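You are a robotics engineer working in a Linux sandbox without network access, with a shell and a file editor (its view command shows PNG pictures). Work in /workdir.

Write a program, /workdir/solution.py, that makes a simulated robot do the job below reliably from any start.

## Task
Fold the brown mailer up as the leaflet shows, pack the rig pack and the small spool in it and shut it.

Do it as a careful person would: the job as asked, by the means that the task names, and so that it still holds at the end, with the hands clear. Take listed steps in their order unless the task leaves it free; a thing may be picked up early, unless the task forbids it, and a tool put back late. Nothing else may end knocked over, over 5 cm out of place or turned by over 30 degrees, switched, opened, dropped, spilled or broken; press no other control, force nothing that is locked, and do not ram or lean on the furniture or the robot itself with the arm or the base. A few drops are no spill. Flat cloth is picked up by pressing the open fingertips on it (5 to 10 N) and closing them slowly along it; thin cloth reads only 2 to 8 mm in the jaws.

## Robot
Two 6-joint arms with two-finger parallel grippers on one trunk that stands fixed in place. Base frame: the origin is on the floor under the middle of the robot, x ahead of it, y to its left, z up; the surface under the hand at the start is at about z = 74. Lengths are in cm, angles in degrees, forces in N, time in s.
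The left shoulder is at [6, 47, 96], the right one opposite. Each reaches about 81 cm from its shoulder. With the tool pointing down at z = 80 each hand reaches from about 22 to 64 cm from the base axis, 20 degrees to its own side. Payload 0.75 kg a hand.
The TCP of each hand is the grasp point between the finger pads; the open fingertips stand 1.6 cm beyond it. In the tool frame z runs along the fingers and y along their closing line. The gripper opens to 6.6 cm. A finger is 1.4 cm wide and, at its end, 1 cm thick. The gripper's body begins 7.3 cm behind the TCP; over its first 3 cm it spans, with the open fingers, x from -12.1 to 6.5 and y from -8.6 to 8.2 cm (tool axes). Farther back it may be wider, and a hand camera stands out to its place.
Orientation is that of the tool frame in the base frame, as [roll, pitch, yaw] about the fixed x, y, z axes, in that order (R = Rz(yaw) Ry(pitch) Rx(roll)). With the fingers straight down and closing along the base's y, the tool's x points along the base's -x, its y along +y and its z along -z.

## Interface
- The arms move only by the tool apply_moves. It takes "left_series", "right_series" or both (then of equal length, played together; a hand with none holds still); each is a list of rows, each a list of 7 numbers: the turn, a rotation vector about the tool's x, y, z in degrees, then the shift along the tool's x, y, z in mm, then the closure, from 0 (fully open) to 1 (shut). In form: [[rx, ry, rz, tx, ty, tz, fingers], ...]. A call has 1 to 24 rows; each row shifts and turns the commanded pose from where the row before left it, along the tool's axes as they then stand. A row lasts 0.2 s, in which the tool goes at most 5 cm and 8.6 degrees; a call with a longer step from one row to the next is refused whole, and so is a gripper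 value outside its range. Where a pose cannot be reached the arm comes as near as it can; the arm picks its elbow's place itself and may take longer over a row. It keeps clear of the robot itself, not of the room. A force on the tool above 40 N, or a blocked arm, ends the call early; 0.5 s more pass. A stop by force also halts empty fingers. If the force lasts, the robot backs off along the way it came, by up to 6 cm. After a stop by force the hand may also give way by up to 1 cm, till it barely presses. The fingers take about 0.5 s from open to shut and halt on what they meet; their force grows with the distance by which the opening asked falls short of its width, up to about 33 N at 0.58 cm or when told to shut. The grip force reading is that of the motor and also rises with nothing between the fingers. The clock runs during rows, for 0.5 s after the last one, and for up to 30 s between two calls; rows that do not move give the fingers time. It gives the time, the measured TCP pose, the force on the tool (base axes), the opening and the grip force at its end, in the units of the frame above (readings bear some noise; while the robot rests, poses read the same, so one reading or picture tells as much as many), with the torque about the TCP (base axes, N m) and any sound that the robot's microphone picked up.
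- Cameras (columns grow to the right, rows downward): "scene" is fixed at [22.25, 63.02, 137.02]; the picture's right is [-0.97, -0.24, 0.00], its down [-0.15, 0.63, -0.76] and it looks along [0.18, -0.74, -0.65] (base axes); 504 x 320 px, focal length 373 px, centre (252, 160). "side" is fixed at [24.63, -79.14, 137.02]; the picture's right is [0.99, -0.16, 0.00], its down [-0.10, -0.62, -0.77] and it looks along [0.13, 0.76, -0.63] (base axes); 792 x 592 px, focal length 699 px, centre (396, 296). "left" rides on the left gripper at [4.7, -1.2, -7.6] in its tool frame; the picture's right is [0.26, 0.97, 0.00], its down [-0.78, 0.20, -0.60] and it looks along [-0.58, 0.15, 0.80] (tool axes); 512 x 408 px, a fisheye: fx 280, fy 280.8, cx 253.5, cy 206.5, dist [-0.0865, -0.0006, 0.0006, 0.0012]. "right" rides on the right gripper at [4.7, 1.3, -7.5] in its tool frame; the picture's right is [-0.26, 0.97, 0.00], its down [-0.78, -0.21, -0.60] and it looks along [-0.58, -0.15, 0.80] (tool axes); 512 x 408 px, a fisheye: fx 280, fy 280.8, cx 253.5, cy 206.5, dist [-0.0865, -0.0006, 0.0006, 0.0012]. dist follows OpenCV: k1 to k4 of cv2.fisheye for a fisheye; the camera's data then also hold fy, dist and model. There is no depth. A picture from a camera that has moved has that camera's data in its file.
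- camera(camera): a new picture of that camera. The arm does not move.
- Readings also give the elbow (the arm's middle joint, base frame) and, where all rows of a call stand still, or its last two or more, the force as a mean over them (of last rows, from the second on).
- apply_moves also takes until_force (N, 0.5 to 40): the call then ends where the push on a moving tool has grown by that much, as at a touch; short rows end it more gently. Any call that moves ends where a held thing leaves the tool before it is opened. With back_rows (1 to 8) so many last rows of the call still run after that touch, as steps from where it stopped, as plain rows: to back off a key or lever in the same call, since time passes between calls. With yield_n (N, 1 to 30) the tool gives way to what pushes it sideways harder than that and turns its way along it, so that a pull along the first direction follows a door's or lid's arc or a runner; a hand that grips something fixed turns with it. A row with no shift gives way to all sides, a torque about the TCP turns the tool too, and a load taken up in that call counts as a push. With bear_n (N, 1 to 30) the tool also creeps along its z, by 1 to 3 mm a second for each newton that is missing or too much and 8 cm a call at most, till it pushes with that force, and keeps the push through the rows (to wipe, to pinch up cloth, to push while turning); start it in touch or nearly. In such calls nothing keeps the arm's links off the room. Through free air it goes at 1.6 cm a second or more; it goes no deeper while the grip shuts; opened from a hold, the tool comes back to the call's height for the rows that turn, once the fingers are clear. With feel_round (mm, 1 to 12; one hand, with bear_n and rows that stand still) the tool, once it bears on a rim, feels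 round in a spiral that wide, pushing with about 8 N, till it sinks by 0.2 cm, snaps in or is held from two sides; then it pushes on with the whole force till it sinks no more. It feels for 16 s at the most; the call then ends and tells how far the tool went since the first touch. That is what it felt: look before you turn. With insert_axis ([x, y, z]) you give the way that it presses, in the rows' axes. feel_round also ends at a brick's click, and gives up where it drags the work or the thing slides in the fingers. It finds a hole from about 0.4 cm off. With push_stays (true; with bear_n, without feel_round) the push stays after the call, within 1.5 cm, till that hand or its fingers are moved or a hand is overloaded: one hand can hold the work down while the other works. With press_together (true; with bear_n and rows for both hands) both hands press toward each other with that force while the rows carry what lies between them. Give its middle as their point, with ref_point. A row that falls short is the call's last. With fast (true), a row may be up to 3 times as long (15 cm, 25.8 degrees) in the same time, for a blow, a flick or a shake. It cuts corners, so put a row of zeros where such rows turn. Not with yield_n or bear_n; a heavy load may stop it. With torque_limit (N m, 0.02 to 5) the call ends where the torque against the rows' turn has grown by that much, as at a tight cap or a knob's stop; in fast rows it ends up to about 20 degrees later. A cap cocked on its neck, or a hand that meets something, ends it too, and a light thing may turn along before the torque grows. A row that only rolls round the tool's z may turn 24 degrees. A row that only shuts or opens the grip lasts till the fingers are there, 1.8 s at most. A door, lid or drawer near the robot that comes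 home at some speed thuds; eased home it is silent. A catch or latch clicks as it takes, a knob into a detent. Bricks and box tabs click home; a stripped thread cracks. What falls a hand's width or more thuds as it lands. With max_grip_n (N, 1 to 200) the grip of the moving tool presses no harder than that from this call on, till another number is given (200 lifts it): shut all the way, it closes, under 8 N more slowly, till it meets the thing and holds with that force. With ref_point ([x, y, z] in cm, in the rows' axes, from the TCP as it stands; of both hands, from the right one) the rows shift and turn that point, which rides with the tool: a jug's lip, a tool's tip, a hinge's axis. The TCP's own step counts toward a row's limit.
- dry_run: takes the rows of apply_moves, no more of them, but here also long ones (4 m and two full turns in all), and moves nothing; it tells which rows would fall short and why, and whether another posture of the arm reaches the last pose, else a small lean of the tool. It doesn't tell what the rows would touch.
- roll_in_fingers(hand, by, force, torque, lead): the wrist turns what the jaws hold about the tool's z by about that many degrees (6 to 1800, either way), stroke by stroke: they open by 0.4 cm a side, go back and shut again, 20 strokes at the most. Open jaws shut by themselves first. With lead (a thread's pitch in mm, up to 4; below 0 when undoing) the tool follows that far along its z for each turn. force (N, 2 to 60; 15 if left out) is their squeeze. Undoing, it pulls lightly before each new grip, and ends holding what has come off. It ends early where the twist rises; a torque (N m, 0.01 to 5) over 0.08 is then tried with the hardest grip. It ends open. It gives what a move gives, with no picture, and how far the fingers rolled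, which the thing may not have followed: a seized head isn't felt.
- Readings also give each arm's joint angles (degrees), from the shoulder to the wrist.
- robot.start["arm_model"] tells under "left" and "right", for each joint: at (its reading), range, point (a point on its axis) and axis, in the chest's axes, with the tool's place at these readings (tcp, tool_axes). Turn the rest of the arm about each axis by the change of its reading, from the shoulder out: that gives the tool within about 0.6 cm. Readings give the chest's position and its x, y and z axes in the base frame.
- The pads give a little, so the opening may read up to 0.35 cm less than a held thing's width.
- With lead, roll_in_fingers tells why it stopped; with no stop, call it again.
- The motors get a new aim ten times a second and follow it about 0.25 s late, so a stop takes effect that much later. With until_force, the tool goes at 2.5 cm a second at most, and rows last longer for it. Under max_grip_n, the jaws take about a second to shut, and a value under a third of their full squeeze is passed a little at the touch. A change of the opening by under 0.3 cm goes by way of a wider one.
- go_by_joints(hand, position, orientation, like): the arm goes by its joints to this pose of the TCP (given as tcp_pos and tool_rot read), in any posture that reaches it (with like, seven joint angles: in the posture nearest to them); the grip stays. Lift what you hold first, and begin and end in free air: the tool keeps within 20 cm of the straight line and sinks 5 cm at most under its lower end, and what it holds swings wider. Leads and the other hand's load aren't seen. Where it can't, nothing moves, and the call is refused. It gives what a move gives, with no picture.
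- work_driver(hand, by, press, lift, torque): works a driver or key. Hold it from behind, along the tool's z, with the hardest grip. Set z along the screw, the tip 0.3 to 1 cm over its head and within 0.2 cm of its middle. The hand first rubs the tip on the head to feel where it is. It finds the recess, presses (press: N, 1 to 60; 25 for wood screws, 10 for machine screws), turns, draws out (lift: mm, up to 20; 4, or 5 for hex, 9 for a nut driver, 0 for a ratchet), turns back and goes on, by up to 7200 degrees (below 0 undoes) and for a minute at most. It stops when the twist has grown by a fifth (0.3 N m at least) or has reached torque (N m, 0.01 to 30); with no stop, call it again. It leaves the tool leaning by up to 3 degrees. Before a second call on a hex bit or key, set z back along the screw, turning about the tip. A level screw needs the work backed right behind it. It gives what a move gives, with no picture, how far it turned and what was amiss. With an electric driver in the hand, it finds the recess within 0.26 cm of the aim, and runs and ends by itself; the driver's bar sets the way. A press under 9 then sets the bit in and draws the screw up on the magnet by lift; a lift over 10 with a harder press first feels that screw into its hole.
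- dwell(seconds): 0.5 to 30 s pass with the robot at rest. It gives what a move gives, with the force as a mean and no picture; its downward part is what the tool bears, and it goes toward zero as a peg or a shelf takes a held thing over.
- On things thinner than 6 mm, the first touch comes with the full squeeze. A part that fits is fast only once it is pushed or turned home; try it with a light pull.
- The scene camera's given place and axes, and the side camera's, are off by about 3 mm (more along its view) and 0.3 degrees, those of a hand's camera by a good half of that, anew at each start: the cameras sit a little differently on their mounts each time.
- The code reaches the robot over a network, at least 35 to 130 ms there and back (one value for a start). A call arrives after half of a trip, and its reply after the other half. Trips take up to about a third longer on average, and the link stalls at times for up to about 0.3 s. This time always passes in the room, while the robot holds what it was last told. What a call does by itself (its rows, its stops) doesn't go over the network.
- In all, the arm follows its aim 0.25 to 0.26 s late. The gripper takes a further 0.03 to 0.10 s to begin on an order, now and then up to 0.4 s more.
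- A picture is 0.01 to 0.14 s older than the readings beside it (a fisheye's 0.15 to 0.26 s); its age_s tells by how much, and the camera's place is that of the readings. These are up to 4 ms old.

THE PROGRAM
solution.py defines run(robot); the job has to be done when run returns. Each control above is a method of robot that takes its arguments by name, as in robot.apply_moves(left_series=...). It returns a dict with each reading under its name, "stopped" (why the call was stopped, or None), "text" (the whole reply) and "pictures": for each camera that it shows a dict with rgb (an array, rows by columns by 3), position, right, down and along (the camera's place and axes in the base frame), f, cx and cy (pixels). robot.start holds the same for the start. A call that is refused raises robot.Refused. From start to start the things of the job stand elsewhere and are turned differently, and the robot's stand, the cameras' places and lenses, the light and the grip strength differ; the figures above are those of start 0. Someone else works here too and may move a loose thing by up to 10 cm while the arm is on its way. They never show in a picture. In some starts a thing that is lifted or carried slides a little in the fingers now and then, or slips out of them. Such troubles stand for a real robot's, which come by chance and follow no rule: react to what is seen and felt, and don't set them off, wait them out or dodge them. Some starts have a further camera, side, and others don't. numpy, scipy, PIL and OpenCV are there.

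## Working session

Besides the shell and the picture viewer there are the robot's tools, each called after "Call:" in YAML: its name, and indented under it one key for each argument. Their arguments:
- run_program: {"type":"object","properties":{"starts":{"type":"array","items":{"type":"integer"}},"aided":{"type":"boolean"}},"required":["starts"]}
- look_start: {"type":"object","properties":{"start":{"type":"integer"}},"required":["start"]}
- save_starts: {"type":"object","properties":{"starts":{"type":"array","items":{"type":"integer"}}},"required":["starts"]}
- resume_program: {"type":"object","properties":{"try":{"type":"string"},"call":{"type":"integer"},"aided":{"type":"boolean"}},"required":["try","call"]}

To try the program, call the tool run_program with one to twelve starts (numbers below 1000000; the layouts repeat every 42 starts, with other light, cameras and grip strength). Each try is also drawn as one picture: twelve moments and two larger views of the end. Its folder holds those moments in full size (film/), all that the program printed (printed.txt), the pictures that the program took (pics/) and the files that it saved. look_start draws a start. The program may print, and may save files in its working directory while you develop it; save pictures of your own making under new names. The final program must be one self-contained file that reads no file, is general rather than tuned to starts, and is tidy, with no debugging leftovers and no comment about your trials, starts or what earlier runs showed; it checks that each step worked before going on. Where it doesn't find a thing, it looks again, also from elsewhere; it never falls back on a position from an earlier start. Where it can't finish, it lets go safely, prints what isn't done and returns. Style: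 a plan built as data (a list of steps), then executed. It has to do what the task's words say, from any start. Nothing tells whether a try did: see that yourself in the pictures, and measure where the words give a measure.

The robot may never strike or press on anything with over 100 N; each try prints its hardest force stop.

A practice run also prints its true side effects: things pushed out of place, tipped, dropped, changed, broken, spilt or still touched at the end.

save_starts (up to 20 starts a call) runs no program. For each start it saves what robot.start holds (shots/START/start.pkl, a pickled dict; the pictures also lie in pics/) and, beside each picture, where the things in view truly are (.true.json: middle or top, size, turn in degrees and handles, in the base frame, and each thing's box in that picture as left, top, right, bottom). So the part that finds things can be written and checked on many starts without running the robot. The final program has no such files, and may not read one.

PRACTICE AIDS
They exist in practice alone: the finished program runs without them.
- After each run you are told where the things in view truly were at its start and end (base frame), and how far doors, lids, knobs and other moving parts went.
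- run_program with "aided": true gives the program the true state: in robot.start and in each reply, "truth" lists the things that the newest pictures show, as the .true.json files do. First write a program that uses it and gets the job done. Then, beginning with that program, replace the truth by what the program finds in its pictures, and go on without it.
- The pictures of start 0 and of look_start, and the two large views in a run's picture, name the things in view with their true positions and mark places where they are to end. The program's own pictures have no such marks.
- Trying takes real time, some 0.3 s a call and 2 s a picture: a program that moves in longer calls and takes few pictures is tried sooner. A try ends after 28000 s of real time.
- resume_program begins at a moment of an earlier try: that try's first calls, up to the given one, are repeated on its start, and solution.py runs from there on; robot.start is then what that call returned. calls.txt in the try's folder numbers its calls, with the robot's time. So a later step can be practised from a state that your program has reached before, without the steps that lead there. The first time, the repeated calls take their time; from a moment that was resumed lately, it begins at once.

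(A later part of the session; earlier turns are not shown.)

```bash
cd /workdir && cat parts/3_eyes.py
```

```text
# ---------------------------------------------------------------- seeing

COARSE = 4      # pixels to a cell of the coarse picture


def edge_samples(step=.6):
    """Points along the panels' edges: panel, place, direction, and the hinge that lies there."""
    samples = []
    for index, (name, points) in enumerate(OUTLINES.items()):
        near = [hinge for hinge, (parent, _, _) in HINGES.items() if name in (hinge, parent)]
        for a, b in zip(points, np.roll(points, -1, 0)):
            n = int(length(b - a) / step)
            for p in a + (b - a) * (np.arange(n)[:, None] + .5) / max(n, 1):
                in_notch = abs(p[0]) < 1.3 and p[1] < -10.9
                in_tab = abs(p[0]) > 20.9 and abs(p[1]) < 1.2
                hinges = [h for h in near if abs((p - HINGES[h][1]) @ HINGES[h][2]) < .01]
                if n > 1 and not in_notch and not in_tab:
                    samples.append((index, [*p, 0], [*unit(b - a), 0], PANELS.index((hinges or ['base'])[0])))
    return map(np.array, zip(*samples))


def turns_with(panel, hinge):
    return panel == hinge or panel != 'base' and turns_with(HINGES[panel][0], hinge)


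EDGE_PANEL, EDGE_POINT, EDGE_WAY, EDGE_HINGE = edge_samples()
TURNS_WITH = {hinge: np.array([turns_with(panel, hinge) for panel in PANELS]) for hinge in HINGES}


def robot_balls(arm):
    """Balls (x, y, z, radius) that cover an arm."""
    p, R = arm.pose(arm.q)
    finger = [(0, side * (arm.width / 2 + y), z, radius) for side in (-1, 1) for y, z, radius in
              ((.2, -.3, .6), (.4, -1.2, .9), (.6, -2.4, 1.3), (.9, -3.8, 1.8), (1.2, -5.6, 2.4), (1.3, -8, 2.6))]
    body = [(0, y, -10.5, 2.8) for y in (-6.5, -3.2, 0, 3.2, 6.5)] + [(0, 0, z, 4.2) for z in (-14, -18, -22)]
    balls = np.array(finger + body + [(5, 0, -10.5, 2.8), (-9.5, 0, -12.5, 3.6), (-5, 0, -14, 3)])
    _, points, _ = chain(arm.name, arm.q)
    links = np.vstack([forearm_points(arm, arm.q), np.linspace(points[1], points[2], 8)])
    return np.vstack([np.c_[balls[:, :3] @ R.T + p, balls[:, 3]], np.c_[links, np.full(len(links), 5.)]])


class Camera:
    """A camera's lens, the errors of its given place, and the table's colour as it sees it."""
    DOUBT = np.array([.4, .4, .4, .3, .3, .3])

    def __init__(self, picture, arm=None):
        self.arm, self.errors = arm, arm.errors if arm else np.zeros(6)
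        self.centre = np.array([picture['cx'], picture['cy']])
        self.focal = np.array([picture['f'], picture.get('fy', picture['f'])])
        self.bend = picture['dist'] if picture.get('model') == 'fisheye' else None
        self.table, self.table_share = np.array([105, 112, 115], np.float32), 20
        self.height, self.width = picture['rgb'].shape[:2]
        cells = np.stack(np.meshgrid(np.arange(self.width // COARSE), np.arange(self.height // COARSE)), -1)
        self.rays = self.rays_at(cells * COARSE + (COARSE - 1) / 2).astype(np.float32)

    def radius(self, angle):
        if self.bend is None:
            return np.tan(np.minimum(angle, 1.4))
        return angle * np.polyval([*self.bend[::-1], 1], angle**2)

    def pixels(self, points):
        off = length(points[..., :2]) + 1e-9
        radius = self.radius(np.minimum(np.arctan2(off, points[..., 2]), 1.7))
        return self.centre + self.focal * points[..., :2] * (radius / off)[..., None]

    def rays_at(self, pixels):
        flat, angles = (pixels - self.centre) / self.focal, np.linspace(0, 1.4, 400)
        angle = np.interp(length(flat), self.radius(angles), angles)[..., None]
        return np.concatenate([unit(flat) * np.sin(angle), np.cos(angle)], -1)


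@dataclass
class Place:
    """Where a camera is. Its errors are reckoned as a shift and a turn about the pivot."""
    position: np.ndarray
    axes: np.ndarray
    pivot: np.ndarray

    def carried(self, R, shift):
        return Place(R @ self.position + shift, R @ self.axes, R @ self.pivot + shift)

    def off(self, offset):
        R = turn(offset[3:])
        return self.carried(R, self.pivot - R @ self.pivot + offset[:3])

    def offset_to(self, other):
        R = other.axes @ self.axes.T
        return np.r_[other.position + R @ (self.pivot - self.position) - self.pivot, turn_of(R)]


class View:
    """One picture, sorted into card, background and robot."""

    def __init__(self, picture, camera, arms):
        self.camera, self.q = camera, camera.arm and camera.arm.q
        self.given = Place(np.array(picture['position']), np.array([picture[k] for k in ('right', 'down', 'along')]).T,
                           np.array(picture['position']))
        self.place = self.reckoned(camera.errors)
        self.rgb = cv2.GaussianBlur(picture['rgb'].astype(np.float32), (0, 0), .8)
        balls = np.vstack([robot_balls(arm) for arm in arms])
        toward = balls[:, :3] - self.place.position
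        nearness = np.sqrt(np.maximum(length(toward)**2 - balls[:, 3]**2, 1))
        ahead = length(toward) > balls[:, 3] + .5
        self.hidden = (self.rays() @ (toward / nearness[:, None])[ahead].T.astype(np.float32) > 1).any(-1)
        self.coarse = cv2.resize(self.rgb, self.hidden.shape[::-1], interpolation=cv2.INTER_AREA)
        self.note_table()
        self.brown, self.light = self.tones(self.rgb)
        brown, light = self.tones(self.coarse)
        self.evidence = np.where(brown > .07, 1, -(light > -.55).astype(np.float32)) * ~self.hidden

    def reckoned(self, errors):
        """The camera's place, if these are the errors of its arm or mount."""
        arm = self.camera.arm
        if not arm:
            return replace(self.given.off(errors), pivot=np.array([36, 14, TABLE]))
        (p0, R0), (p1, R1) = arm.pose(self.q, np.zeros(12)), arm.pose(self.q, errors)
        R = R1 @ R0.T
        return replace(self.given.carried(R, p1 - R @ p0 + R1 @ errors[9:]), pivot=p1)

    def rays(self):
        return self.camera.rays @ self.place.axes.T.astype(np.float32)

    def landing(self, rays, z=TABLE):
        return self.place.position + rays * ((z - self.place.position[2]) / np.minimum(rays[..., 2:], -1e-3))

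    def pixels(self, points):
        return self.camera.pixels((points - self.place.position) @ self.place.axes)

    def coarse_at(self, image, points, outside=0):
        cells = (self.pixels(points) - (COARSE - 1) / 2) / COARSE
        return ndimage.map_coordinates(image, [cells[..., 1], cells[..., 0]], order=1, cval=outside)

    def note_table(self):
        """The table is the coolest grey of which there is much."""
        x, y, _ = np.moveaxis(self.landing(self.rays()), -1, 0)
        colours = self.coarse[(abs(x - 42) < 17) & (abs(y - 8) < 32) & ~self.hidden]
        if len(colours) < 50:
            colours = self.coarse.reshape(-1, 3)
        colours = colours[colours.sum(1) >= .5 * np.percentile(colours.sum(1), 70)]
        warmth = (colours[:, 0] - colours[:, 2]) / (colours.sum(1) + 1)
        table = colours[(abs(warmth - np.percentile(warmth, 15)) < .03) & (abs(warmth + .025) < .075)]
        if len(table) > self.camera.table_share:
            self.camera.table, self.camera.table_share = np.median(table, 0), len(table)

    def tones(self, rgb):
        """Brownness and log brightness, both 0 on the table."""
        rgb = rgb / self.camera.table
        total = rgb.sum(-1)
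        return (rgb[..., 0] - rgb[..., 2]) / (total + .15), np.log(total / 3 + .03)

    def edges(self, box, reach):
        """Look for the mailer's visible edges within reach of where they should be."""
        R, shift = box.frames
        folded = np.array([name == 'base' or abs(box[name]) > 25 for name in PANELS])[EDGE_HINGE]
        panel, flat, flat_way = EDGE_PANEL[folded], EDGE_POINT[folded], EDGE_WAY[folded]
        place = lambda vectors: np.einsum('nij,nj->ni', R[panel], vectors)
        way, eye = place(flat_way), self.place.position
        out = unit(np.cross(way, place(flat) + shift[panel] - eye))
        out *= np.sign((out * np.cross(way, R[panel, :, 2])).sum(1))[:, None]
        flat = flat + EZ * CARD / 2 * np.sign((out * R[panel, :, 2]).sum(1))[:, None]
        points = place(flat) + shift[panel]

        eye_flat = np.einsum('pi,pij->pj', eye - shift, R)[:, None]
        covered, backed = False, False
        for off in (-.15, .3):
            seen = (points + off * out - shift[:, None]) @ R
            part = eye_flat[..., 2] / (eye_flat[..., 2] - seen[..., 2] + 1e-9)
            hit = (part > 0) & (beyond(eye_flat + part[..., None] * (seen - eye_flat)) < .05)
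            hit[panel, np.arange(len(panel))] = False
            covered, backed = covered | (hit & (part < 1) & (abs(seen[..., 2]) > .2)).any(0), hit.any(0)
        clear = self.coarse_at(self.hidden.astype(np.float32), points, 1) < .3
        keep = clear & ~covered & (length(np.cross(way, unit(points - eye))) > .25)
        panel, flat, points, way, out, backed = (a[keep] for a in (panel, flat, points, way, out, backed))

        pixel = self.pixels(points)
        along, across = ((self.pixels(points + .05 * v) - pixel) / .05 for v in (way, out))
        across -= unit(along) * (across * unit(along)).sum(1)[:, None]
        scale = length(across)
        span = np.maximum(reach, 2.5 / scale)
        steps = np.arange(-23, 24) * np.maximum(span / 20, .5 / scale)[:, None]
        spots = pixel[:, None] + steps[..., None] * across[:, None] + np.array([-.2, 0, .2])[:, None, None, None] * along[:, None]
        brown, light = (ndimage.map_coordinates(image, [spots[..., 1], spots[..., 0]], order=1, cval=none).mean(0)
                        for image, none in ((self.brown, 0), (self.light, -3)))
        steps, inner, outer = steps[:, 3:-3], np.s_[:, :-6], np.s_[:, 6:]
        rim = (brown[inner] - brown[outer]) / .06 * (light[outer] > -.6) * (brown[outer] < .09)
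        fold = np.minimum(abs(light[inner] - light[outer]) / .1, 4) * (np.minimum(brown[inner], brown[outer]) > .04)
        strength = np.where(backed[:, None], fold, rim) * (abs(steps) <= span[:, None])
        best = (strength * (1 - .4 * (steps / span[:, None])**2)).argmax(1)[:, None]
        peak = np.take_along_axis(strength, best, 1)
        weight = np.maximum(strength - .6 * peak, 0) * (abs(np.arange(41) - best) <= 5) + 1e-9
        miss = (weight * steps).sum(1) / weight.sum(1)
        dark = (light[:, 17:30].min(1) < -.6) & (brown[:, 17:30].min(1) < .03)
        normal = unit(np.cross(way, points + miss[:, None] * out - eye)) @ self.place.axes
        spread = np.hypot(.6 / scale, np.where(backed, .12, .05))
        return Edges(panel, flat, normal, spread, miss, peak[:, 0] > 1, backed, dark)


@dataclass
class Edges:
    panel: np.ndarray
    flat: np.ndarray        # the sample's place in the flat blank
    normal: np.ndarray      # of the plane through the camera in which the edge was found
    spread: np.ndarray
    miss: np.ndarray
    found: np.ndarray
    backed: np.ndarray      # there is card behind it
    dark: np.ndarray        # too dark to tell

    def tally(self):
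        """Points for the edges that are where they should be, and the count of those that are and aren't."""
        right = self.found & (abs(self.miss) < 2.2 * self.spread)
        wrong = ~right & ~self.dark
        rim = ~self.backed
        return np.array([np.where(rim, right - 1. * wrong, .6 * right - .3 * wrong).sum(),
                         (right & rim).sum(), (wrong & rim).sum()])


@dataclass
class Fit:
    box: Box
    places: list
    spread: np.ndarray
    score: float
    right: int
    wrong: int

    @property
    def good(self):
        return self.right > 25 and self.right > 1.5 * self.wrong


POSE = ['x', 'y', 'yaw']


def changed(box, names, change):
    change = dict(zip(names, change))
    return Box(box.pose + [change.pop(name, 0) for name in POSE],
               {**box.angles, **{name: box[name] + by for name, by in change.items()}})


def slopes(box, names, panel, points):
    """How points of the mailer move with each of the named quantities."""
    out, local = [], (points - box.origin) @ box.R
    for name in names:
        if name in HINGES:
            parent, at, (dx, dy) = HINGES[name]
            axis = np.radians(box.panel(parent)[0] @ [dy, -dx, 0])
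            out.append(np.cross(axis, points - box.on(parent, *at)) * TURNS_WITH[name][panel, None])
        else:
            near = changed(box, [name], [.01])
            out.append((local @ near.R.T + near.origin - points) / .01)
    return np.reshape(out, (len(names), len(points), 3))


def fit(box, views, doubt, view_doubts, reaches):
    """Bring the mailer's edges onto those in the views. The doubts tell what may change, and how far."""
    names, places = list(doubt), [view.place for view in views]
    prior = 1 / np.concatenate([list(doubt.values()), *view_doubts])**2
    x, now = np.zeros(len(prior)), box
    blocks = [slice(len(names) + 6 * i, len(names) + 6 * i + 6) for i in range(len(views))]
    for reach in reaches:
        found = [view.edges(now, reach) for view in views]
        for _ in range(3):
            information, pull, (R, shift) = np.diag(prior), -prior * x, now.frames
            for view, edges, block in zip(views, found, blocks):
                points = np.einsum('nij,nj->ni', R[edges.panel], edges.flat) + shift[edges.panel]
                normal = edges.normal @ view.place.axes.T
                miss = (normal * (points - view.place.position)).sum(1)
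                J = np.zeros((len(miss), len(x)))
                J[:, :len(names)] = (slopes(now, names, edges.panel, points) * normal).sum(-1).T
                J[:, block] = -np.c_[normal, np.radians(np.cross(points - view.place.pivot, normal))]
                spread = np.maximum(edges.spread, reach / 7)
                weight = .3 * edges.found / spread**2 / (1 + (miss / spread / 1.8)**2)
                information, pull = information + J.T * weight @ J, pull - J.T @ (weight * miss)
            x += np.linalg.solve(information, pull)
            now = changed(box, names, x)
            for view, place, block in zip(views, places, blocks):
                view.place = place.off(x[block])
    tally = sum(view.edges(now, .45).tally() for view in views)
    result = Fit(now, [view.place for view in views], np.linalg.inv(information), tally[0] - prior @ x**2 / 2, *tally[1:])
    for view, place in zip(views, places):
        view.place = place
    return result


def search(box, views, span, swing, count=3):
    """The poses near the given one at which the mailer best covers brown and only brown."""
    flat = Box((0, 0, 0), box.angles)
    R, shift = flat.frames
    inward = np.cross(EZ, EDGE_WAY)
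    inside, around = ((np.einsum('nij,nj->ni', R[EDGE_PANEL], EDGE_POINT + off * inward) + shift[EDGE_PANEL])[::5]
                      for off in (1, -2))
    around = around[(around[:, 2] < TABLE + .5) & (np.array([flat.distance(p[None]) for p in around]) > 1.5)]
    points, sign = np.vstack([inside, around]), np.r_[np.ones(len(inside)), -np.ones(len(around))]
    points = points - TABLE * EZ
    reach, layers = span + 29, np.arange(int(points[:, 2].max()) + 2)
    steps = np.arange(-reach, reach + 1)
    grid = np.stack(np.meshgrid(box.pose[0] + steps, box.pose[1] + steps, TABLE + layers, indexing='ij'), -1)
    evidence = np.lib.stride_tricks.sliding_window_view(sum(view.coarse_at(view.evidence, grid) for view in views),
                                                        (2 * span + 1,) * 2, (0, 1))
    yaws = box.pose[2] + np.arange(-swing, swing + .1, 4)
    cells = [np.rint(points @ turn(EZ * yaw).T + [29, 29, 0]).astype(int) for yaw in yaws]
    scores = np.array([np.tensordot(sign, evidence[tuple(cell.T)], 1) for cell in cells])
    peaks = np.argwhere(scores == ndimage.maximum_filter(scores, 7))
    best = sorted(peaks, key=lambda i: -scores[tuple(i)])[:count]
    return [box.moved([box.pose[0] + x - span, box.pose[1] + y - span, yaws[yaw]]) for yaw, x, y in best]


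class Eyes:
    """The cameras, their calibration on the flat blank, and the looks at the mailer."""

    def __init__(self, rig):
        self.rig, self.shots = rig, []
        self.cameras = {name: Camera(picture, rig.arms.get(name)) for name, picture in rig.robot.start['pictures'].items()}
        self.fixed = [name for name in self.cameras if name not in rig.arms]

    def view(self, name, picture=None):
        return View(picture or self.rig.picture(name), self.cameras[name], self.rig.arms.values())

    def forget(self):
        self.shots.clear()
        for camera in self.cameras.values():
            camera.errors[:] = 0

    @staticmethod
    def settle(views):
        for view in views:
            view.place = view.reckoned(view.camera.errors)

    @staticmethod
    def find_blank(views):
        doubts = [[1.5, 1.5, 1, 4, 4, 4] if view.camera.arm else [.5, .5, .5, .3, .3, .3] for view in views]
        fits = [fit(box, views, dict(x=3, y=3, yaw=6), doubts, (3, 2, 1.2, .7, .4))
                for box in search(Box((38, 15, -90)), views, 21, 180)]
        return max(fits, key=lambda found: found.score)

    def sight(self, view, blank):
        """Note where the flat blank says that this view's camera is."""
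        fits, reckoned = [], view.place
        for seen in [blank] + (search(blank, [view], 6, 12, 1) if view.camera.arm else []):
            R = blank.R @ seen.R.T
            view.place = reckoned.carried(R, blank.origin - R @ seen.origin)
            doubt = [3, 3, 3, 8, 8, 8] if view.camera.arm else [2, 2, .5, .4, .4, 2]
            fits.append(fit(blank, [view], {}, [doubt], (2.5, 1.8, 1.2, .7, .4, .3)))
        best = max(fits, key=lambda found: found.score)
        view.place = best.places[0] if best.good else reckoned
        if best.good:
            self.shots.append((view, best.places[0].carried(blank.R.T, -blank.R.T @ blank.origin), best.spread))
        return best.good

    def calibrate(self, blank, cameras):
        """Fit the cameras' and arms' errors to the sightings; with several cameras also the blank's pose."""
        errors = [camera.errors for camera in cameras]
        doubt = np.concatenate([[3, 3, 5] if len(cameras) > 1 else [1e-3] * 3] + [(c.arm or c).DOUBT for c in cameras])
        ends = np.cumsum([3] + [len(e) for e in errors])
        shots = [(view, seen, cameras.index(view.camera), np.linalg.inv(np.linalg.cholesky(
            spread + np.diag([.1] * 3 + [.3] * 3 if view.camera.arm else [.03] * 6)**2)))
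            for view, seen, spread in self.shots if view.camera in cameras]

        def misses(x):
            box, parts = Box(blank.pose + x[:3]), np.split(x, ends)[1:]
            return np.concatenate([weight @ view.reckoned(parts[i]).offset_to(seen.carried(box.R, box.origin))
                                   for view, seen, i, weight in shots] + [x / doubt])
        x = least_squares(misses, np.concatenate([NOTHING] + errors), loss='soft_l1', f_scale=2, x_scale=doubt, ftol=1e-4).x
        for own, part in zip(errors, np.split(x, ends)[1:]):
            own[:] = part
        return Box(blank.pose + x[:3])

    @staticmethod
    def best_of(states, views, doubt):
        """The state that fits best. The first one is the expected one and gets a head start."""
        doubts = [[.2, .2, .2, .5, .5, .5] if view.camera.arm else [.15] * 6 for view in views]
        first = fit(states[0], views, doubt, doubts, (1.6, 1, .6, .4))
        first.score += 4
        others = [fit(state.moved(first.box.pose if first.good else state.pose), views, doubt, doubts, (1, .6, .4))
                  for state in states[1:]]
        return max([first] + others, key=lambda found: found.score)

    def track(self, states, views, doubt):
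        """The same; if that leaves many edges unexplained, the mailer is also sought farther off."""
        fits = [self.best_of(states, views, doubt)]
        if fits[0].right < 3 * fits[0].wrong + 20:
            fits += [self.best_of([state.moved(guess.pose) for state in states], views, {**doubt, 'x': 2, 'y': 2, 'yaw': 5})
                     for guess in search(states[0], views, 13, 40)]
        return max(fits, key=lambda found: found.score)


class Table:
    """What stands on the table: the boards, which are low, and the leaflet, which leans away."""
    CORNER, CELL, CELLS = np.array([10., -50]), .5, (160, 220)

    def __init__(self, views, blank):
        cells = np.moveaxis(np.indices(self.CELLS), 0, -1) * self.CELL + self.CORNER
        points = np.dstack([cells, np.full(self.CELLS, TABLE)])
        bare, wood = np.zeros(self.CELLS), np.zeros(self.CELLS)
        for view in views:
            eye = view.place.position
            past_stand = eye[0] + (cells[..., 0] - eye[0]) * (eye[2] - 84) / (eye[2] - TABLE) > 19
            steep = -unit(points - eye)[..., 2]
            weight = (view.coarse_at(view.hidden.astype(np.float32), points, 1) < .1) * past_stand * steep**2 * (steep > .3)
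            pixels = view.pixels(points).astype(np.float32)
            brown, light = (cv2.remap(image, pixels, None, cv2.INTER_LINEAR) for image in (view.brown, view.light))
            plain = (abs(brown) < .035) & (abs(light + .08) < .37)
            bare += weight * np.where(plain, 1.5, -1. * (light > -.45))
            wood += weight * np.where(brown > .07, 1, -1. * (light > -.45))
        under = beyond(((points.reshape(-1, 3) - blank.origin) @ blank.R)[None]).min(0).reshape(self.CELLS) < 1.2
        free = self.opened(~self.opened(~(bare > 0) & ~under, 1.5), 2.5)
        boards = np.zeros(self.CELLS, np.uint8)
        labels, count = ndimage.label(self.opened((wood > 0) & ~under, 1))
        for piece in (labels == i + 1 for i in range(count)):
            hull = cv2.fillConvexPoly(np.zeros_like(boards), cv2.convexHull(cv2.findNonZero(piece.astype(np.uint8))), 1)
            if piece.sum() > 60 and cells[piece][:, 0].mean() < 65 and free[abs(self.away(hull) - 2.5) < 1].mean() > .3:
                boards |= hull
        ahead = cells - blank.pose[:2]
        leaflet = ~free & (self.away(boards) > 1) & (ahead[..., 0] > np.maximum(12, .8 * abs(ahead[..., 1])))
        self.to_board, self.to_leaflet = self.away(boards), self.away(self.opened(leaflet, 5))
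        self.to_edge = self.away(~free & (self.to_board > 2))

    def away(self, mask):
        return ndimage.distance_transform_edt(mask == 0) * self.CELL if mask.any() else np.full(self.CELLS, 99.)

    def opened(self, mask, width):
        return self.away(self.away(~mask) > width / 2) <= width / 2

    def at(self, grid, points):
        i, j = np.clip(np.rint((points[..., :2] - self.CORNER) / self.CELL).astype(int), 0, np.array(self.CELLS) - 1).T
        return grid[i, j].T

    def room(self, points, boards=2.7):
        """The least distance from the points to the leaflet and to what lies on the boards."""
        height = points[:, 2] - TABLE
        return min((self.at(self.to_leaflet, points) + .25 * height - .5).min(),
                   np.maximum(self.at(self.to_board, points) - .5, height - boards).min())

    def room_to_lie(self, rim):
        """The same for the mailer, whose base also has to stay on the table."""
        return min(self.room(rim), off_stand(rim), self.at(self.to_edge, rim[:16]).min())



THICK, BOARD = 1.7, .9
AROUND = np.array([heading(azimuth) for azimuth in range(0, 360, 15)])


@dataclass
class Item:
    """A thing to pack. It is told by a patch: the pack's blue body, the spool's white label."""
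    name: str
    width: float
    round: bool
    slot: float     # its place along the mailer

    def corners(self, place):
        patch = 2.25 * AROUND + THICK / 2 * EZ if self.round else list(product((-2.5, 2.5), (-3.25, 3.25), (-.85, .85)))
        return patch @ turn(EZ * place[3]).T + place[:3]

    def patches(self, view):
        masks = [(view.light > level) & (abs(view.brown) < .07) for level in (-.5, -.15, .2)] if self.round else [view.brown < -.13]
        for mask in masks:
            for contour in cv2.findContours(mask.astype(np.uint8), cv2.RETR_LIST, cv2.CHAIN_APPROX_NONE)[0]:
                if 25 < len(contour) < 600 and cv2.contourArea(contour, True) < 0:
                    yield view.camera.rays_at(contour[:, 0].astype(float)) @ view.place.axes.T

    def match(self, view, rays, level):
        """The share of a patch's outline that the item explains if it lies on this level, and its place then."""
        flat = lambda toward: view.landing(toward, level + THICK)
        outline, place = flat(rays), lambda x: np.array([x[0], x[1], level + THICK / 2, x[2]])
        area = lambda points: cv2.contourArea(cv2.convexHull(points[:, :2].astype(np.float32)))
        shape = lambda x: flat(self.corners(place(x)) - view.place.position)
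        pixel = length(outline[0] - view.place.position) / view.camera.focal[0]
        middle, reach = outline.mean(0)[:2], (outline @ AROUND.T).max(0) + pixel * (.4 if self.round else 1.5)
        if length(middle - [42, -8]) > 45 or not .45 < area(outline) / area(shape([*middle, 0])) < 1.3:
            return 0, None
        middle += (reach - (shape([*middle, 0]) @ AROUND.T).max(0)) @ AROUND[:, :2] * 2 / len(AROUND)
        misses = lambda x: np.r_[(shape(x) @ AROUND.T).max(0) + x[3] - reach, x[3]]
        best = min((least_squares(misses, [*middle, yaw, 0], loss='cauchy', f_scale=.12, x_scale=[1, 1, 15, 1], ftol=1e-4)
                    for yaw in ((0,) if self.round else (0, 45, 90, 135))), key=lambda result: result.cost)
        found, fitting = place(best.x), abs(best.fun[:-1]) < .08 + .6 * pixel
        if self.round:
            light = lambda radius: ndimage.map_coordinates(
                view.light, view.pixels(found[:3] + THICK / 2 * EZ + radius * AROUND).T[::-1], order=1)
            fitting &= np.median(light(1.8)) - light(2.5) > .35
        return fitting.mean() * (best.fun.min() > -.25 - pixel), found

    def spot(self, view):
        """The item's middle and yaw, or None."""
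        matches = [(*self.match(view, rays, TABLE + BOARD), rays) for rays in self.patches(view)]
        share, place, rays = max(matches, key=lambda match: match[0], default=(0, None, None))
        if share < .55:
            return None
        on_board = view.coarse_at(view.evidence, place[:3] - THICK / 2 * EZ + 4.3 * AROUND).sum() > 0
        return place if on_board else self.match(view, rays, TABLE)[1]


PACK, SPOOL = Item('rig pack', 5., False, -3), Item('small spool', 5.4, True, 3.5)
```

```bash
cd /workdir && cat parts/4_moves.py
```

```text
# ---------------------------------------------------------------- getting there

def ranked(first, *others):
    """Keys, each with the room that it must gain to be taken: the later in the first list, the more."""
    return {(choice, *rest): .2 * rank for rank, choice in enumerate(first) for rest in product(*others)}


@dataclass
class Grip:
    """A hold on the mailer, with the hand's pose for any state of it."""
    name: str
    pose: callable
    gap: float = 2.8
    back: float = 7


class Hands:
    """Keeps track of the mailer, picks the variant of a move that leaves most room, and gets there."""

    def __init__(self, robot):
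        self.rig = Rig(robot)
        self.eyes = Eyes(self.rig)
        self.left, self.right = self.rig.arms['left'], self.rig.arms['right']
        self.go, self.wait = self.rig.go, self.rig.wait
        self.box, self.others, self.table, self.grips = Box((38, 15, -90)), [], None, {}

    def other(self, arm):
        return self.right if arm is self.left else self.left

    def obstacle(self, arm):
        return cKDTree(hand_points(*arm.pose(arm.want), arm.gap)[::2]), cKDTree(forearm_points(arm, arm.want))

    def room(self, arm, q, way, obstacle, but=()):
        """The least distance from the arm to anything, and to what. Card that cuts the hand counts as less than none."""
        (p, R), box, gap = arm.pose(q), way.box or self.box, way.gap
        hand, whole, forearm = hand_points(p, R, gap, way.touch), hand_points(p, R, gap), forearm_points(arm, q)
        as_read = hand_points(*arm.pose(q, np.zeros(12)), gap) if off_stand(whole) < 4 else whole
        card = min(box.distance(hand, but), box.distance(whole, set(PANELS) - set(way.shun)) if way.shun else 9)
        apart = min(tree.query(points, distance_upper_bound=14)[0].min() - 1.5 - 3.5 * (i + j)
                    for i, tree in enumerate(obstacle) for j, points in enumerate((hand[::2], forearm)))
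        return min((min(card, 3 * card - .8), 'the mailer'), (apart, 'the other arm'),
                   ((hand if way.touch > 2 else whole)[:, 2].min() - TABLE, 'the table'),
                   (min(off_stand(whole), off_stand(as_read)), 'the stand'),
                   (self.table.room(hand if 'boards' in but else whole) if self.table else 9, 'the things around'))

    @staticmethod
    def postures(arm, ways, flip):
        out = [None]
        for way in ways:
            q = arm.posture(way.p, way.R, out[-1])
            if q is None:
                return None
            out.append(flipped(q + arm.errors[:6]) - arm.errors[:6] if flip and len(out) == 1 else q)
        return np.array(out[1:])

    def choose(self, arm, plan, keys, but=(), enough=1.5):
        """The room that the best variant leaves, what limits it, its key, and its first way and posture."""
        obstacle, variants = self.obstacle(self.other(arm)), []
        for key, cost in keys.items() if isinstance(keys, dict) else product(keys, [0]):
            ways = list(arm.filled(sum(plan(*key), [])))
            for Q in (self.postures(arm, ways, flip) for flip in (False, True)):
                if Q is not None and leeway(Q) > 0:
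                    variants.append((min(leeway(Q) / 5, enough), cost + abs(Q[0] - arm.want)[3:].sum() / 2000, key, ways, Q))
        score, best = -99, (-99, 'the joints', None, None, None)
        for bound, cost, key, ways, Q in sorted(variants, key=lambda variant: variant[1] - variant[0]):
            least = bound, 'the joints'
            for way, q in zip(ways, Q):
                if least[0] - cost <= score:
                    break
                least = min(least, self.room(arm, q, way, obstacle, but))
            if least[0] - cost > score:
                score, best = least[0] - cost, (*least, key, ways[0], Q[0])
        return best

    def approach(self, arm, plan, keys, but=(), enough=1.5):
        room, limit, key, way, q = self.choose(arm, plan, keys, but, enough)
        if room < -.4:
            raise Stuck(f'the {arm.name} arm has no room for {limit}')
        self.travel(arm, q, way.gap)
        return key

    def begin(self, arm, plan, keys, but=(), enough=1.5):
        """Go to the start of a move and look again. Gives its key and its parts, planned from that look."""
        keys = keys if isinstance(keys, dict) else list(keys)
        self.let_go(arm)
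        for _ in range(3):
            before, key = self.box, self.approach(arm, plan, keys, but, enough)
            self.look()
            if self.box.apart(before) < 2:
                return key, plan(*key)
        raise Stuck('the mailer does not stay in its place')

    def travel(self, arm, q, gap=None):
        """Go to a posture, over the mailer as high as need be."""
        gap = arm.gap if gap is None else gap
        obstacle, routes = self.obstacle(self.other(arm)), []
        room = lambda posture, opening: self.room(arm, posture, Way(gap=opening, touch=-1), obstacle)[0]
        ends = (arm.want, room(arm.want, arm.gap)), (q, room(q, gap))
        wanted = lambda posture: min(2, *(there - .3 + abs(posture - end).max() / 10 for end, there in ends))
        for rise in (0, 4, 9, 15, 22, 30):
            stops = [arm.want, arm.higher(arm.want, rise), arm.higher(q, rise), q]
            legs = [np.linspace(a, b, int(max(abs(b - a) * [2, 2, 2, 1, 1, 1]) / 7) + 2)[1:]
                    for a, b in zip(stops, stops[1:])]
            routes.append((min(room(posture, opening) - wanted(posture)
                               for leg, opening in zip(legs, (arm.gap, max(gap, arm.gap), gap)) for posture in leg), legs))
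            if routes[-1][0] >= 0:
                break
        slack, legs = max(routes, key=lambda route: route[0])
        if slack < -1.5:
            raise Stuck(f'the {arm.name} arm finds no free way')
        if (np.vstack(legs)[:, 4] * np.sign(arm.want[4])).min() < 15:
            for leg in legs:
                self.hop(arm, leg[-1])
            legs = [], [q], [q]
        rows = [(posture, opening, NOTHING) for leg, opening in zip(legs, (arm.gap, gap, gap)) for posture in leg]
        self.rig.play({arm: rows}, free=not arm.adrift)
        if arm.adrift:
            self.hop(arm, arm.higher(q, 1))
            self.rig.play({arm: rows[-1:] * 2})

    def hop(self, arm, q, splits=2):
        if abs(q - arm.want).max() < .1:
            return
        try:
            self.rig.jump(arm, q)
        except self.rig.robot.Refused:
            if not splits:
                raise Stuck(f'the {arm.name} arm cannot change its posture') from None
            self.hop(arm, (arm.want + q) / 2, splits - 1)
            self.hop(arm, q, splits - 1)

    def park(self, arm):
        self.let_go(arm)
        q = arm.posture(np.array([41, -MIRROR[arm.name] * 40, 102.]), frame(-EZ, EY))
        if abs(q - arm.want).max() > 1:
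            self.travel(arm, q)

    def holds(self, name):
        return any(grip.name == name and .05 < arm.width < 1.6 for arm, grip in self.grips.items())

    def lead(self, arm, *states, push=None):
        """Take the held mailer through these states."""
        self.go(arm, *[Way(*self.grips[arm].pose(state), push=NOTHING) for state in self.box.toward(*states)],
                *[Way(push=-push * EZ, rows=2)] if push else [])
        self.box = states[-1]

    def present(self, arm, plan, keys, but, states):
        """The other hand brings the mailer to the first of the states in which this one has room for a move."""
        holder, best = self.other(arm), (-99, self.box)
        box, want = self.box, holder.want
        for state in states:
            q = holder.posture(*self.grips[holder].pose(state), want)
            room = -99 if q is None else min(leeway(q) / 5, self.table.room_to_lie(state.rim()) - .3)
            if room > best[0]:
                self.box, holder.want = state, q
                best = max(best, (min(room, self.choose(arm, plan, keys, but, .8)[0]), state), key=lambda pair: pair[0])
                self.box, holder.want = box, want
            if best[0] > .6:
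                break
        state = best[1]
        if box.apart(state) + abs(state['lift'] - box['lift']) > 1:
            self.park(arm)
            self.lead(holder, box.folded(lift=max(state['lift'], box['lift'])), state)

    def let_go(self, arm):
        """Set down and release what the hand holds, and draw it back."""
        if arm not in self.grips:
            return
        grip = self.grips[arm]
        if self.holds(grip.name) and abs(self.box['tip']) > 2:
            self.lead(arm, self.box.folded(lift=0, tip=0, rock=0))
        del self.grips[arm]
        self.box = self.box.folded(lift=0, tip=0, rock=0)
        p, R = arm.pose(arm.want)
        self.go(arm, Way(push=NOTHING, rows=2), Way(gap=grip.gap, rows=3), Way(p - grip.back * R[:, 2]), sliding=True)

    def back_off(self, arm):
        """After a move that failed: ease the hand off, open it a little and draw it back."""
        if arm in self.grips:
            return self.let_go(arm)
        p, R = arm.pose(arm.want)
        if self.box.distance(hand_points(p, R, arm.width)) < 2 or p[2] < TABLE + 4:
            gap = min(arm.width + 1.2, OPEN) if arm.width > .15 else 0
            self.go(arm, Way(p + .6 * EZ, push=NOTHING, rows=2), Way(gap=gap, rows=3), sliding=True)
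            self.go(arm, Way(p + 7 * unit(EZ - R[:, 2])), sliding=True)

    def cameras_near(self):
        arms = [arm for arm in (self.left, self.right) if length(arm.pose(arm.q)[0] - self.box.at(0, 4, 4)) < 36]
        return self.eyes.fixed + [arm.name for arm in arms]

    def maybe(self, *others, **ranges):
        """Tell the next look what else a move may come to: other sets of angles, or a hinge anywhere in a range."""
        self.others = [*others] + [{name: angle} for name, (low, high) in ranges.items()
                                   for angle in np.arange(low, high + 1, 14)]

    def look(self):
        """Fit the mailer to new pictures."""
        box = self.box
        others = [box.folded(**angles) for angles in self.others if max(abs(box[name] - angles[name]) for name in angles) > 7]
        doubt = {'x': 1, 'y': 1, 'yaw': 3, **{name: 3 for name in HINGES if box[name]},
                 **{name: 8 for angles in self.others for name in angles}}
        self.box, self.others = self.observe([box] + others, doubt), []

    def observe(self, states, doubt):
        views = [self.eyes.view(name) for name in self.cameras_near()]
        found = self.eyes.track(states, views, doubt)
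        if not found.good:
            raise Stuck('the mailer is not where it should be')
        return found.box

    def station(self, ideal, *states):
        """The pose nearest to the ideal one at which the mailer, in these states, is clear of everything."""
        rims = np.vstack([state.moved(NOTHING).rim() for state in states])
        shifts = np.array(list(product(np.arange(-8, 8.1), np.arange(-8, 12.1), np.arange(-20, 21, 4))))
        costs, best = length(shifts * [1, .8, .2]), (np.inf, None)
        for cost, pose in sorted(zip(costs, shifts + ideal), key=lambda pair: pair[0]):
            if cost > best[0]:
                break
            room = self.table.room_to_lie(rims @ turn(EZ * pose[2]).T + [*pose[:2], 0])
            best = min(best, (cost + 6 * max(1.5 - room, 0), pose), key=lambda pair: pair[0])
        return best[1]
```

```bash
cd /workdir && sed -n 1,290p parts/5_job.py
```

```text
# ---------------------------------------------------------------- the moves, as ways

SPINS = range(0, 360, 30)


def straddle_ways(box, name, along, spin, lean, top, tilt, press=19, width=None):
    """Raise a flat panel a little: one finger presses beside its hinge, the other
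    squeezes its edge, and the hand tips over about the first one."""
    hinge, azimuth, size = ((along, -5.15), 90, 5.8) if name == 'front' else ((-8.5, along), 0, 4.8)
    reach = size * cosd(box[name]) + CARD / 2 * sind(box[name])
    inset = np.clip(6.15 - reach, .45, .5 + max(box[name], 0) / 25)
    span, tight = min(OPEN, reach + inset + .9), reach + inset - .3
    inward, foot = box.R @ heading(azimuth), box.at(*hinge, 0)

    def at(angle, apart, force, gap, up=0, rows=1):
        across = inward * cosd(angle) - EZ * sind(angle)
        if angle >= 0:
            p = foot + (inset + .85) * inward + CARD * EZ - (apart / 2 + .85) * across
        else:
            p = foot + inset * inward + max(CARD, (apart + .85) * sind(-angle)) * EZ - apart / 2 * across
        return Way(p + (up + .67 * abs(sind(lean))) * EZ, box.tool(azimuth, angle, azimuth + spin, lean), gap,
                   -force * EZ, rows)
    width, gap = width or tight, tight - 1.1
    last = width - .012 * top
    return ([at(tilt - .5, span, 0, span, 1.5 + size * sind(box[name])), at(tilt - .5, span, 0, span, .6),
             at(tilt, span, press, span, rows=3)], [at(tilt, tight, press, gap, rows=2)],
            [at(angle, width - .012 * angle, press, gap) for angle in np.arange(1, top + 1, 5.)],
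            [at(top, last, 0, gap, .3, 2), at(top - 5, last, 0, OPEN, 1), at(0, OPEN, 0, OPEN, 1.5), at(0, OPEN, 0, OPEN, 6)])


def pinch_ways(box, first, name, at, depth, azimuth, sign, slack):
    """Fork a panel, some way in from its edge, and shut on it so that it turns to the first state."""
    p, R = first.pinch(name, at, azimuth, sign)
    edge, up, shut = at + depth * heading(azimuth)[:2], first.panel(name)[0][:, 2], []
    for state in [box] + box.toward(first):
        gap = depth * abs(np.tan(np.radians(first[name] - state[name])))
        shut.append(Way(p + state.on(name, *edge) - first.on(name, *edge) + up * gap / 2, R, gap + CARD, box=state))
    p, gap = shut[0].p, min(shut[0].gap + 2 * slack, OPEN)
    return ([Way(p - (depth + 2) * R[:, 2], R, gap), Way(p, touch=1)],
            [replace(shut[0], rows=2)] + shut[1:] + [Way(gap=0, rows=2)])


def push_ways(box, name, point, top, rest, axes, shun=()):
    """The shut fingertips push a panel over to the angle top and let it come back."""
    def at(angle, off=0):
        state, R = box.folded(**{name: angle}), axes(angle)
        p = touching(state, name, point, R, off)
        return Way(np.r_[p[:2], max(p[2], TABLE + lowest(R) + .3)], R, 0, box=state, shun=shun)
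    first, last = at(box[name], 1.2), at(rest, 1)
    return ([replace(first, p=first.p - 6 * first.R[:, 2]), first] + [at(a) for a in np.linspace(box[name], top, 14)],
            [at(a) for a in np.linspace(top, rest + 8, 6)] + [last, replace(last, p=last.p - 6 * last.R[:, 2])])


def front_ways(box, along, spin, aside, top, rest):
    """The shut fingertips push the front wall over from behind its upper edge, hard near the end."""
    def at(angle, off=0):
        state, tilt = box.folded(front=angle), np.interp(angle, (40, 80), (4, 10))
        R, depth = turn(-aside * box.R[:, 1]) @ box.tool(270, tilt, spin), np.interp(angle, (25, 45), (1, 1.4))
        p = behind(state.on('front', along, -10.95, -CARD / 2), box.R[:, 1], EZ, max(angle, 77 - tilt), depth, R, 0, off)
        push = unit(state.panel('front')[0][:, 2] - EZ) * np.interp(angle, (132, 150), (0, 20))
        return Way(np.r_[p[:2], max(p[2], TABLE + lowest(R) + .1)], R, 0, push, box=state)
    sweep = lambda a, b, step: [at(angle) for angle in np.linspace(a, b, int(abs(b - a) / step) + 2)]
    first, last = at(box['front'], 1.3), at(rest, 1)
    return ([replace(first, p=first.p + 5 * EZ), first] + sweep(box['front'], top, 8),
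            sweep(top, rest + 4, 10) + [last, replace(last, p=last.p + 6 * EZ)])


def recline_ways(box, azimuth, spin, top):
    """The shut fingertips bend the lid back by the end of the tuck flap."""
    def at(angle, off=0):
        state, R = box.folded(lid=angle), box.tool(azimuth, 20, spin)
        edge = state.on('tuck', -2, 26.2, CARD / 2)
        return Way(behind(edge, box.R[:, 1], EZ, 180 - box['back'] - angle, 2.6, R, 0, off), R, 0, box=state)
    first, last = at(box['lid'], 2), at(.45 * top, 1.5)
    return ([replace(first, p=first.p + 4 * EZ), first] + [at(a) for a in np.linspace(box['lid'], top, 9)],
            [at(a) for a in np.linspace(top, top / 2, 4)] + [last, replace(last, p=last.p + 4 * EZ)])


def astride(box, side, along, spin, lean, thickness=1., height=1.):
    """The hand's pose with a finger on either side of a side wall."""
    return box.at(SIDE[side] * (8.98 - thickness / 2), along, height), box.tool(0, 0, spin, lean)


def side_angles(side, outer=0, top=0, inner=0):
    return {'outer' + side: outer, 'top' + side: top, 'inner' + side: inner}


def side_outcomes(side):
    """A side that is latched, one that has sprung half open, and a flap that got away."""
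    return [{**side_angles(side, *flap), 'front_ear' + side: ears, 'back_ear' + side: ears} for *flap, ears in
            ((90, 79, 100, 90), (51, 54, 62, 82), (51, 37, 67, 82), (30, 15, 15, 82), (10, 3, 3, 82))]


def side_ways(side, along, spin, lean, raised, level, under):
    """One finger scoops the side flap up and rolls it over; the other stays outside the wall.
    The mailer goes from raised to level meanwhile; the finger comes in below the angle under.
    A flap that has sprung half open is first set upright by the outer finger."""
    sign = SIDE[side]
    outer, top, inner = (raised[name] for name in side_angles(side))
    keys = np.array([[under, top, inner, 42, 0], [25, top + 3, inner + 3, 36, 0], [50, top + 8, inner + 8, 20, 0],
                     [85, top + 18, inner + 18, 12, 2.5], [90, 45, 45, 12, 5.6], [90, 55, 55, 9, 5.2], [90, 68, 67, 3, 4]])
    sprung = outer > 30
    if sprung:
        keys[:5] = np.linspace([outer - 12, top, inner, 38, 6.4], [90, top, inner, 30, 6.4], 5)
    states, ways = [raised] * 5 + raised.toward(level, count=8) + [level] * 12, []
    for t, box in zip(np.arange(25) / 4, states):
        *angles, tilt, gap = (np.interp(t, range(7), column) for column in keys.T)
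        state, tilt = box.folded(**side_angles(side, *angles)), tilt + box['tip']
        R = box.tool(90 - 90 * sign, tilt, spin, lean * np.clip(t - 1.4, 0, 1))
        edge = state.on('inner' + side, sign * 20.95, along, -CARD / 2)
        p = behind(edge, -sign * box.R[:, 0], box.R[:, 2], max(sum(angles), 80 - tilt), 1.7, R, gap + 1e-6)
        if sprung and t <= 4:
            p = state.on('outer' + side, sign * 13.1, along, -CARD / 2) + gap / 2 * R[:, 1] * np.sign(R[2, 1])
        if not (sprung and 4 < t < 5):
            ways.append(Way(np.r_[p[:2], max(p[2], TABLE + .9)], R, gap, step=9, box=state))
    outside = replace(ways[0], p=ways[0].p + 3.5 * sign * raised.R[:, 0], step=3)
    return ([replace(outside, p=outside.p + 5 * EZ), outside, ways[0]], ways[1:17],
            ways[17:] + [Way(*astride(level, side, along, spin, lean, 3.8), 3.8, rows=3, box=ways[-1].box)])


def pack_ways(box, item, place, gate, grasp, spin, lean):
    """Pick an item up from above, take it round the lid and lay it in the mailer with the jaws across its width."""
    R0 = hand_axes(0, 0, grasp, lean)
    swing = wrap(box.pose[2] + spin - grasp)
    R1 = turn(EZ * swing) @ R0
    holding = lambda middle, R: middle - (THICK / 2 - lowest(R) - .3) * R[:, 2] / R[2, 2]
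    p0, p1 = holding(place[:3], R0), holding(box.at(item.slot, 0, CARD + .3 + THICK / 2), R1)
    lifted, above = p0 + 3.5 * EZ, p1 + 8 * (EZ - .5 * R1[:, 2]) / (1 - .5 * R1[2, 2])
    gate = np.r_[box.at(gate, -1, 0)[:2], above[2]]
    held = partial(Way, gap=item.width, touch=-1)
    return ([Way(p0 - 8 * R0[:, 2], R0, OPEN), Way(p0, step=1.5)],
            [held(lifted, step=1.5)] + [held(lifted + (gate - lifted) * [part, part, min(1, 2 * part)],
                                             turn(EZ * swing * part) @ R0) for part in np.arange(1, 7) / 6],
            [held((gate + above) / 2), held(above, rows=3), Way(p1, step=1.2, shun=('topL', 'topR'))],
            [Way(gap=item.width + .5, rows=3), Way(above, step=2), Way(above + 5 * EZ)])


def shut_ways(box, along, spin):
    """One finger brings the lid down while the other curls the tuck flap in behind the front wall."""
    keys = np.array([[box['lid'], box['tuck'], 0, 3.34], [15, 80, 0, 3.34], [30, 95, 0, 3.34], [44, 112, 10, 3.34],
                     [55, 120, 19, 3.34], [68, 116, 20, 2.6], [78, 102, 9, 1.4]])
    ahead, ways = -box.R[:, 1], []
    for t in np.arange(25) / 4:
        lid, tuck, tilt, depth = (np.interp(t, range(7), column) for column in keys.T)
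        give = np.r_[ahead[:2], 0] * .022 * max(tuck - 70, 0)
        state, R = box.moved(box.pose - give).folded(lid=lid, tuck=tuck), box.tool(270, tilt, spin)
        across, normal = R[:, 1] * np.sign(R[:, 1] @ ahead), state.panel('lid')[0][:, 2]
        touch = state.on('tuck', along, 20.96 + depth, -CARD / 2)
        span = touch - state.on('lid', along, 21.1, -CARD / 2)
        gap = min(OPEN, max(span @ across, span @ normal / (across @ normal)) + np.interp(lid, (0, 35), (1.2, 0)))
        ways.append(Way(touch - gap / 2 * across, R, gap, box=state))
    return [[replace(ways[0], p=ways[0].p + 5 * EZ)] + ways + [Way(ways[-1].p + 6 * EZ, box=ways[-1].box)]]


# ---------------------------------------------------------------- the steps

# Where the mailer is best worked on.
FOLDING, BOXING, TIPPED, CLOSING = (36, 19, -82), (35, 17, -106), (32, 13, -90), (31, 11, -90)
# The opening, the downward push and the inward tilts with which a side wall's tab is worked into its slot.
ROCKING = [(0, 5, (8, 0, 8)), (.65, 3, (4, -2, 5)), (0, 12, (-5, 11)), (.85, 3, (4, -1, 4)), (0, 18, (-2, 14, 0, 14)),
           (.5, 8, (-4, 8, -4, 8))]
SIGHTS = [((9, -4, 16), 0, 15, 180), ((8, -4, 9), 0, 40, 180), ((5, -6, 14), 50, 30, 150),
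          ((12, -2, 11), -40, 30, 210), ((10, -5, 12), 20, 25, 230), ((12, -3, 15), 0, 35, 130)]
LOOKOUTS = [(38, -18, 96), (50, -8, 96), (32, 0, 98), (34, -34, 96)]


class Job(Hands):
    def __init__(self, robot):
        super().__init__(robot)
        self.attempt, self.seated, self.packed = 0, set(), set()

    def overview(self, x=35, y=8):
        self.park(self.right)
        self.travel(self.left, self.left.posture(np.array([x, y, 100.]), frame(-EZ, EY)), OPEN)
        return [self.eyes.view(name) for name in self.eyes.fixed + ['left']]

    def find_again(self):
        try:
            self.look()
        except Stuck:
            self.overview()
            self.look()

    def survey(self):
        """Find the blank, learn the arms' and cameras' errors from it, and map the table."""
        eyes = self.eyes
        eyes.forget()
        views = (self.overview(30, 8 + 10 * (self.attempt - 1)) if self.attempt else
                 [eyes.view(name, picture) for name, picture in self.rig.robot.start['pictures'].items()])
        found = eyes.find_blank(views)
        if not found.good:
            raise Stuck('the blank is not to be seen')
        self.box = found.box
        for view in views:
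            eyes.sight(view, self.box)
        for arm in (self.right, self.left):
            self.park(self.other(arm))
            for sight in SIGHTS:
                self.travel(arm, self.sighting(arm, *sight), OPEN)
                views.append(eyes.view(arm.name))
                if eyes.sight(views[-1], self.box):
                    eyes.calibrate(self.box, [eyes.cameras[arm.name]])
            if sum(view.camera.arm is arm for view, _, _ in eyes.shots) < 5:
                raise Stuck(f'the {arm.name} camera does not agree with the others')
        self.box = blank = eyes.calibrate(self.box, list(eyes.cameras.values()))
        views += self.overview()
        eyes.settle(views)
        if eyes.find_blank(views[-1 - len(eyes.fixed):]).box.apart(blank) > 1.5:
            raise Stuck('the blank was moved')
        self.table = Table(views, blank)

    def sighting(self, arm, place, azimuth, tilt, spin):
        """A posture that looks at the blank from the arm's own side, as near as the arm gets."""
        sign, facing = MIRROR[arm.name], Box([*self.box.pose[:2], -90])
        p = facing.at(sign * place[0], *place[1:])
        R = facing.tool(90 - sign * (90 + azimuth), tilt, spin)
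        for back in range(0, 40, 2):
            q = arm.posture(p + back * unit((SHOULDER[arm.name] - p) * [.3, 1, 0]) + [max(30 - p[0], 0), 0, 0], R)
            if q is not None and leeway(q) > 8:
                return q
        raise Stuck('the blank is out of reach')

    def is_at(self, ideal, within):
        return self.box.apart(self.box.moved(self.station(ideal, self.box))) < within

    def drag(self):
        """Two pressing fingertips take the flat blank along, about two thirds as far as they go."""
        there = self.station(FOLDING, self.box)

        def part():
            off = there - self.box.pose
            return self.box.moved(self.box.pose + off * min(1, 10 / length(off[:2]), 20 / max(abs(off[2]), 1)))

        def plan(x, spin):
            box, goal = self.box, part()
            p, R = box.at(x, 0, CARD), box.tool(0, 0, spin)
            end = p + (goal.at(x, 0, CARD) - p) / .68
            return [[Way(p + 7 * EZ, R, OPEN), Way(p + .8 * EZ), Way(p, push=-10 * EZ, rows=2),
                     Way(end, turn(EZ * (goal.pose[2] - box.pose[2]) / .6) @ R, step=1.5),
                     Way(end + .5 * EZ, push=NOTHING), Way(end + 9 * EZ)]]
        _, (ways,) = self.begin(self.left, plan, product((-1, -5, 3), (0, 180)))
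        self.go(self.left, *ways)
        self.box = part()
        self.look()

    def ratchet(self, name, along):
        """One stroke that bends a flat panel further up; it springs back by more than half."""
        arm, angle = self.left, self.box[name]
        force, top = 11, 41 if name != 'front' else 31 if angle < 7 else 36
        plan = lambda spin, lean, *felt: straddle_ways(self.box, name, along, spin, lean, top, -2.5, *felt)
        key, (down, _, _, _) = self.begin(arm, plan, product((0, 180), (0, 15) if name != 'front' else (0,)), [name])
        self.go(arm, *down)
        press = self.rig.bear(arm, 18)
        self.go(arm, *plan(*key, press)[1], squeeze=force)
        _, _, lift, leave = plan(*key, press, arm.width)
        self.box = self.box.folded(**{name: angle + 10})
        self.maybe(**{name: (0, 56)})
        self.go(arm, *lift, squeeze=force, sliding=True)
        self.go(arm, *leave, squeeze=force, sliding=True)
        self.look()

    def pinch(self, arm, name, at, keys, route, first=0, slack=.9, but=(), push=None):
        """Pinch a panel and lead the mailer along a route. A key tells the azimuth from which the hand
        comes and how far from there the edge is; first is the panel's turn as the fingers shut."""
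        def plan(azimuth, depth, sign):
            start = self.box.folded(**{name: self.box[name] + first})
            states = [start] + start.toward(*route(start))
            return (*pinch_ways(self.box, start, name, np.array(at), depth, azimuth, sign, slack),
                    [Way(*state.pinch(name, at, azimuth, sign), box=state) for state in states[::3] + states[-1:]])
        (azimuth, _, sign), (fork, shut, lead) = self.begin(
            arm, plan, [(*key, sign) for key in keys for sign in (1, -1)], [name, *but])
        self.go(arm, *fork, free=True)
        self.grips[arm] = Grip(name, partial(Box.pinch, name=name, at=at, azimuth=azimuth, sign=sign), back=7 if push else 5)
        self.go(arm, *shut, sliding=True)
        if not self.holds(name):
            raise Stuck(f'the {arm.name} hand missed the {name}')
        self.box = lead[0].box
        if push:
            self.lead(arm, *route(self.box), push=push)
            self.look()

    def carry(self):
        """Slide the blank to its place by the raised ear."""
        there = self.station(FOLDING, self.box)

        def route(box):
            up = box.folded(back_earL=88)
            return [up.folded(lift=.5), up.moved(there).folded(lift=.5), up.moved(there).folded(back_earL=52)]
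        self.pinch(self.left, 'back_earL', (-11.1, 7.7), [(180, 2.2), (200, 2.3), (160, 2.3)], route, 15)
        self.maybe(back_earL=(18, 60))
```

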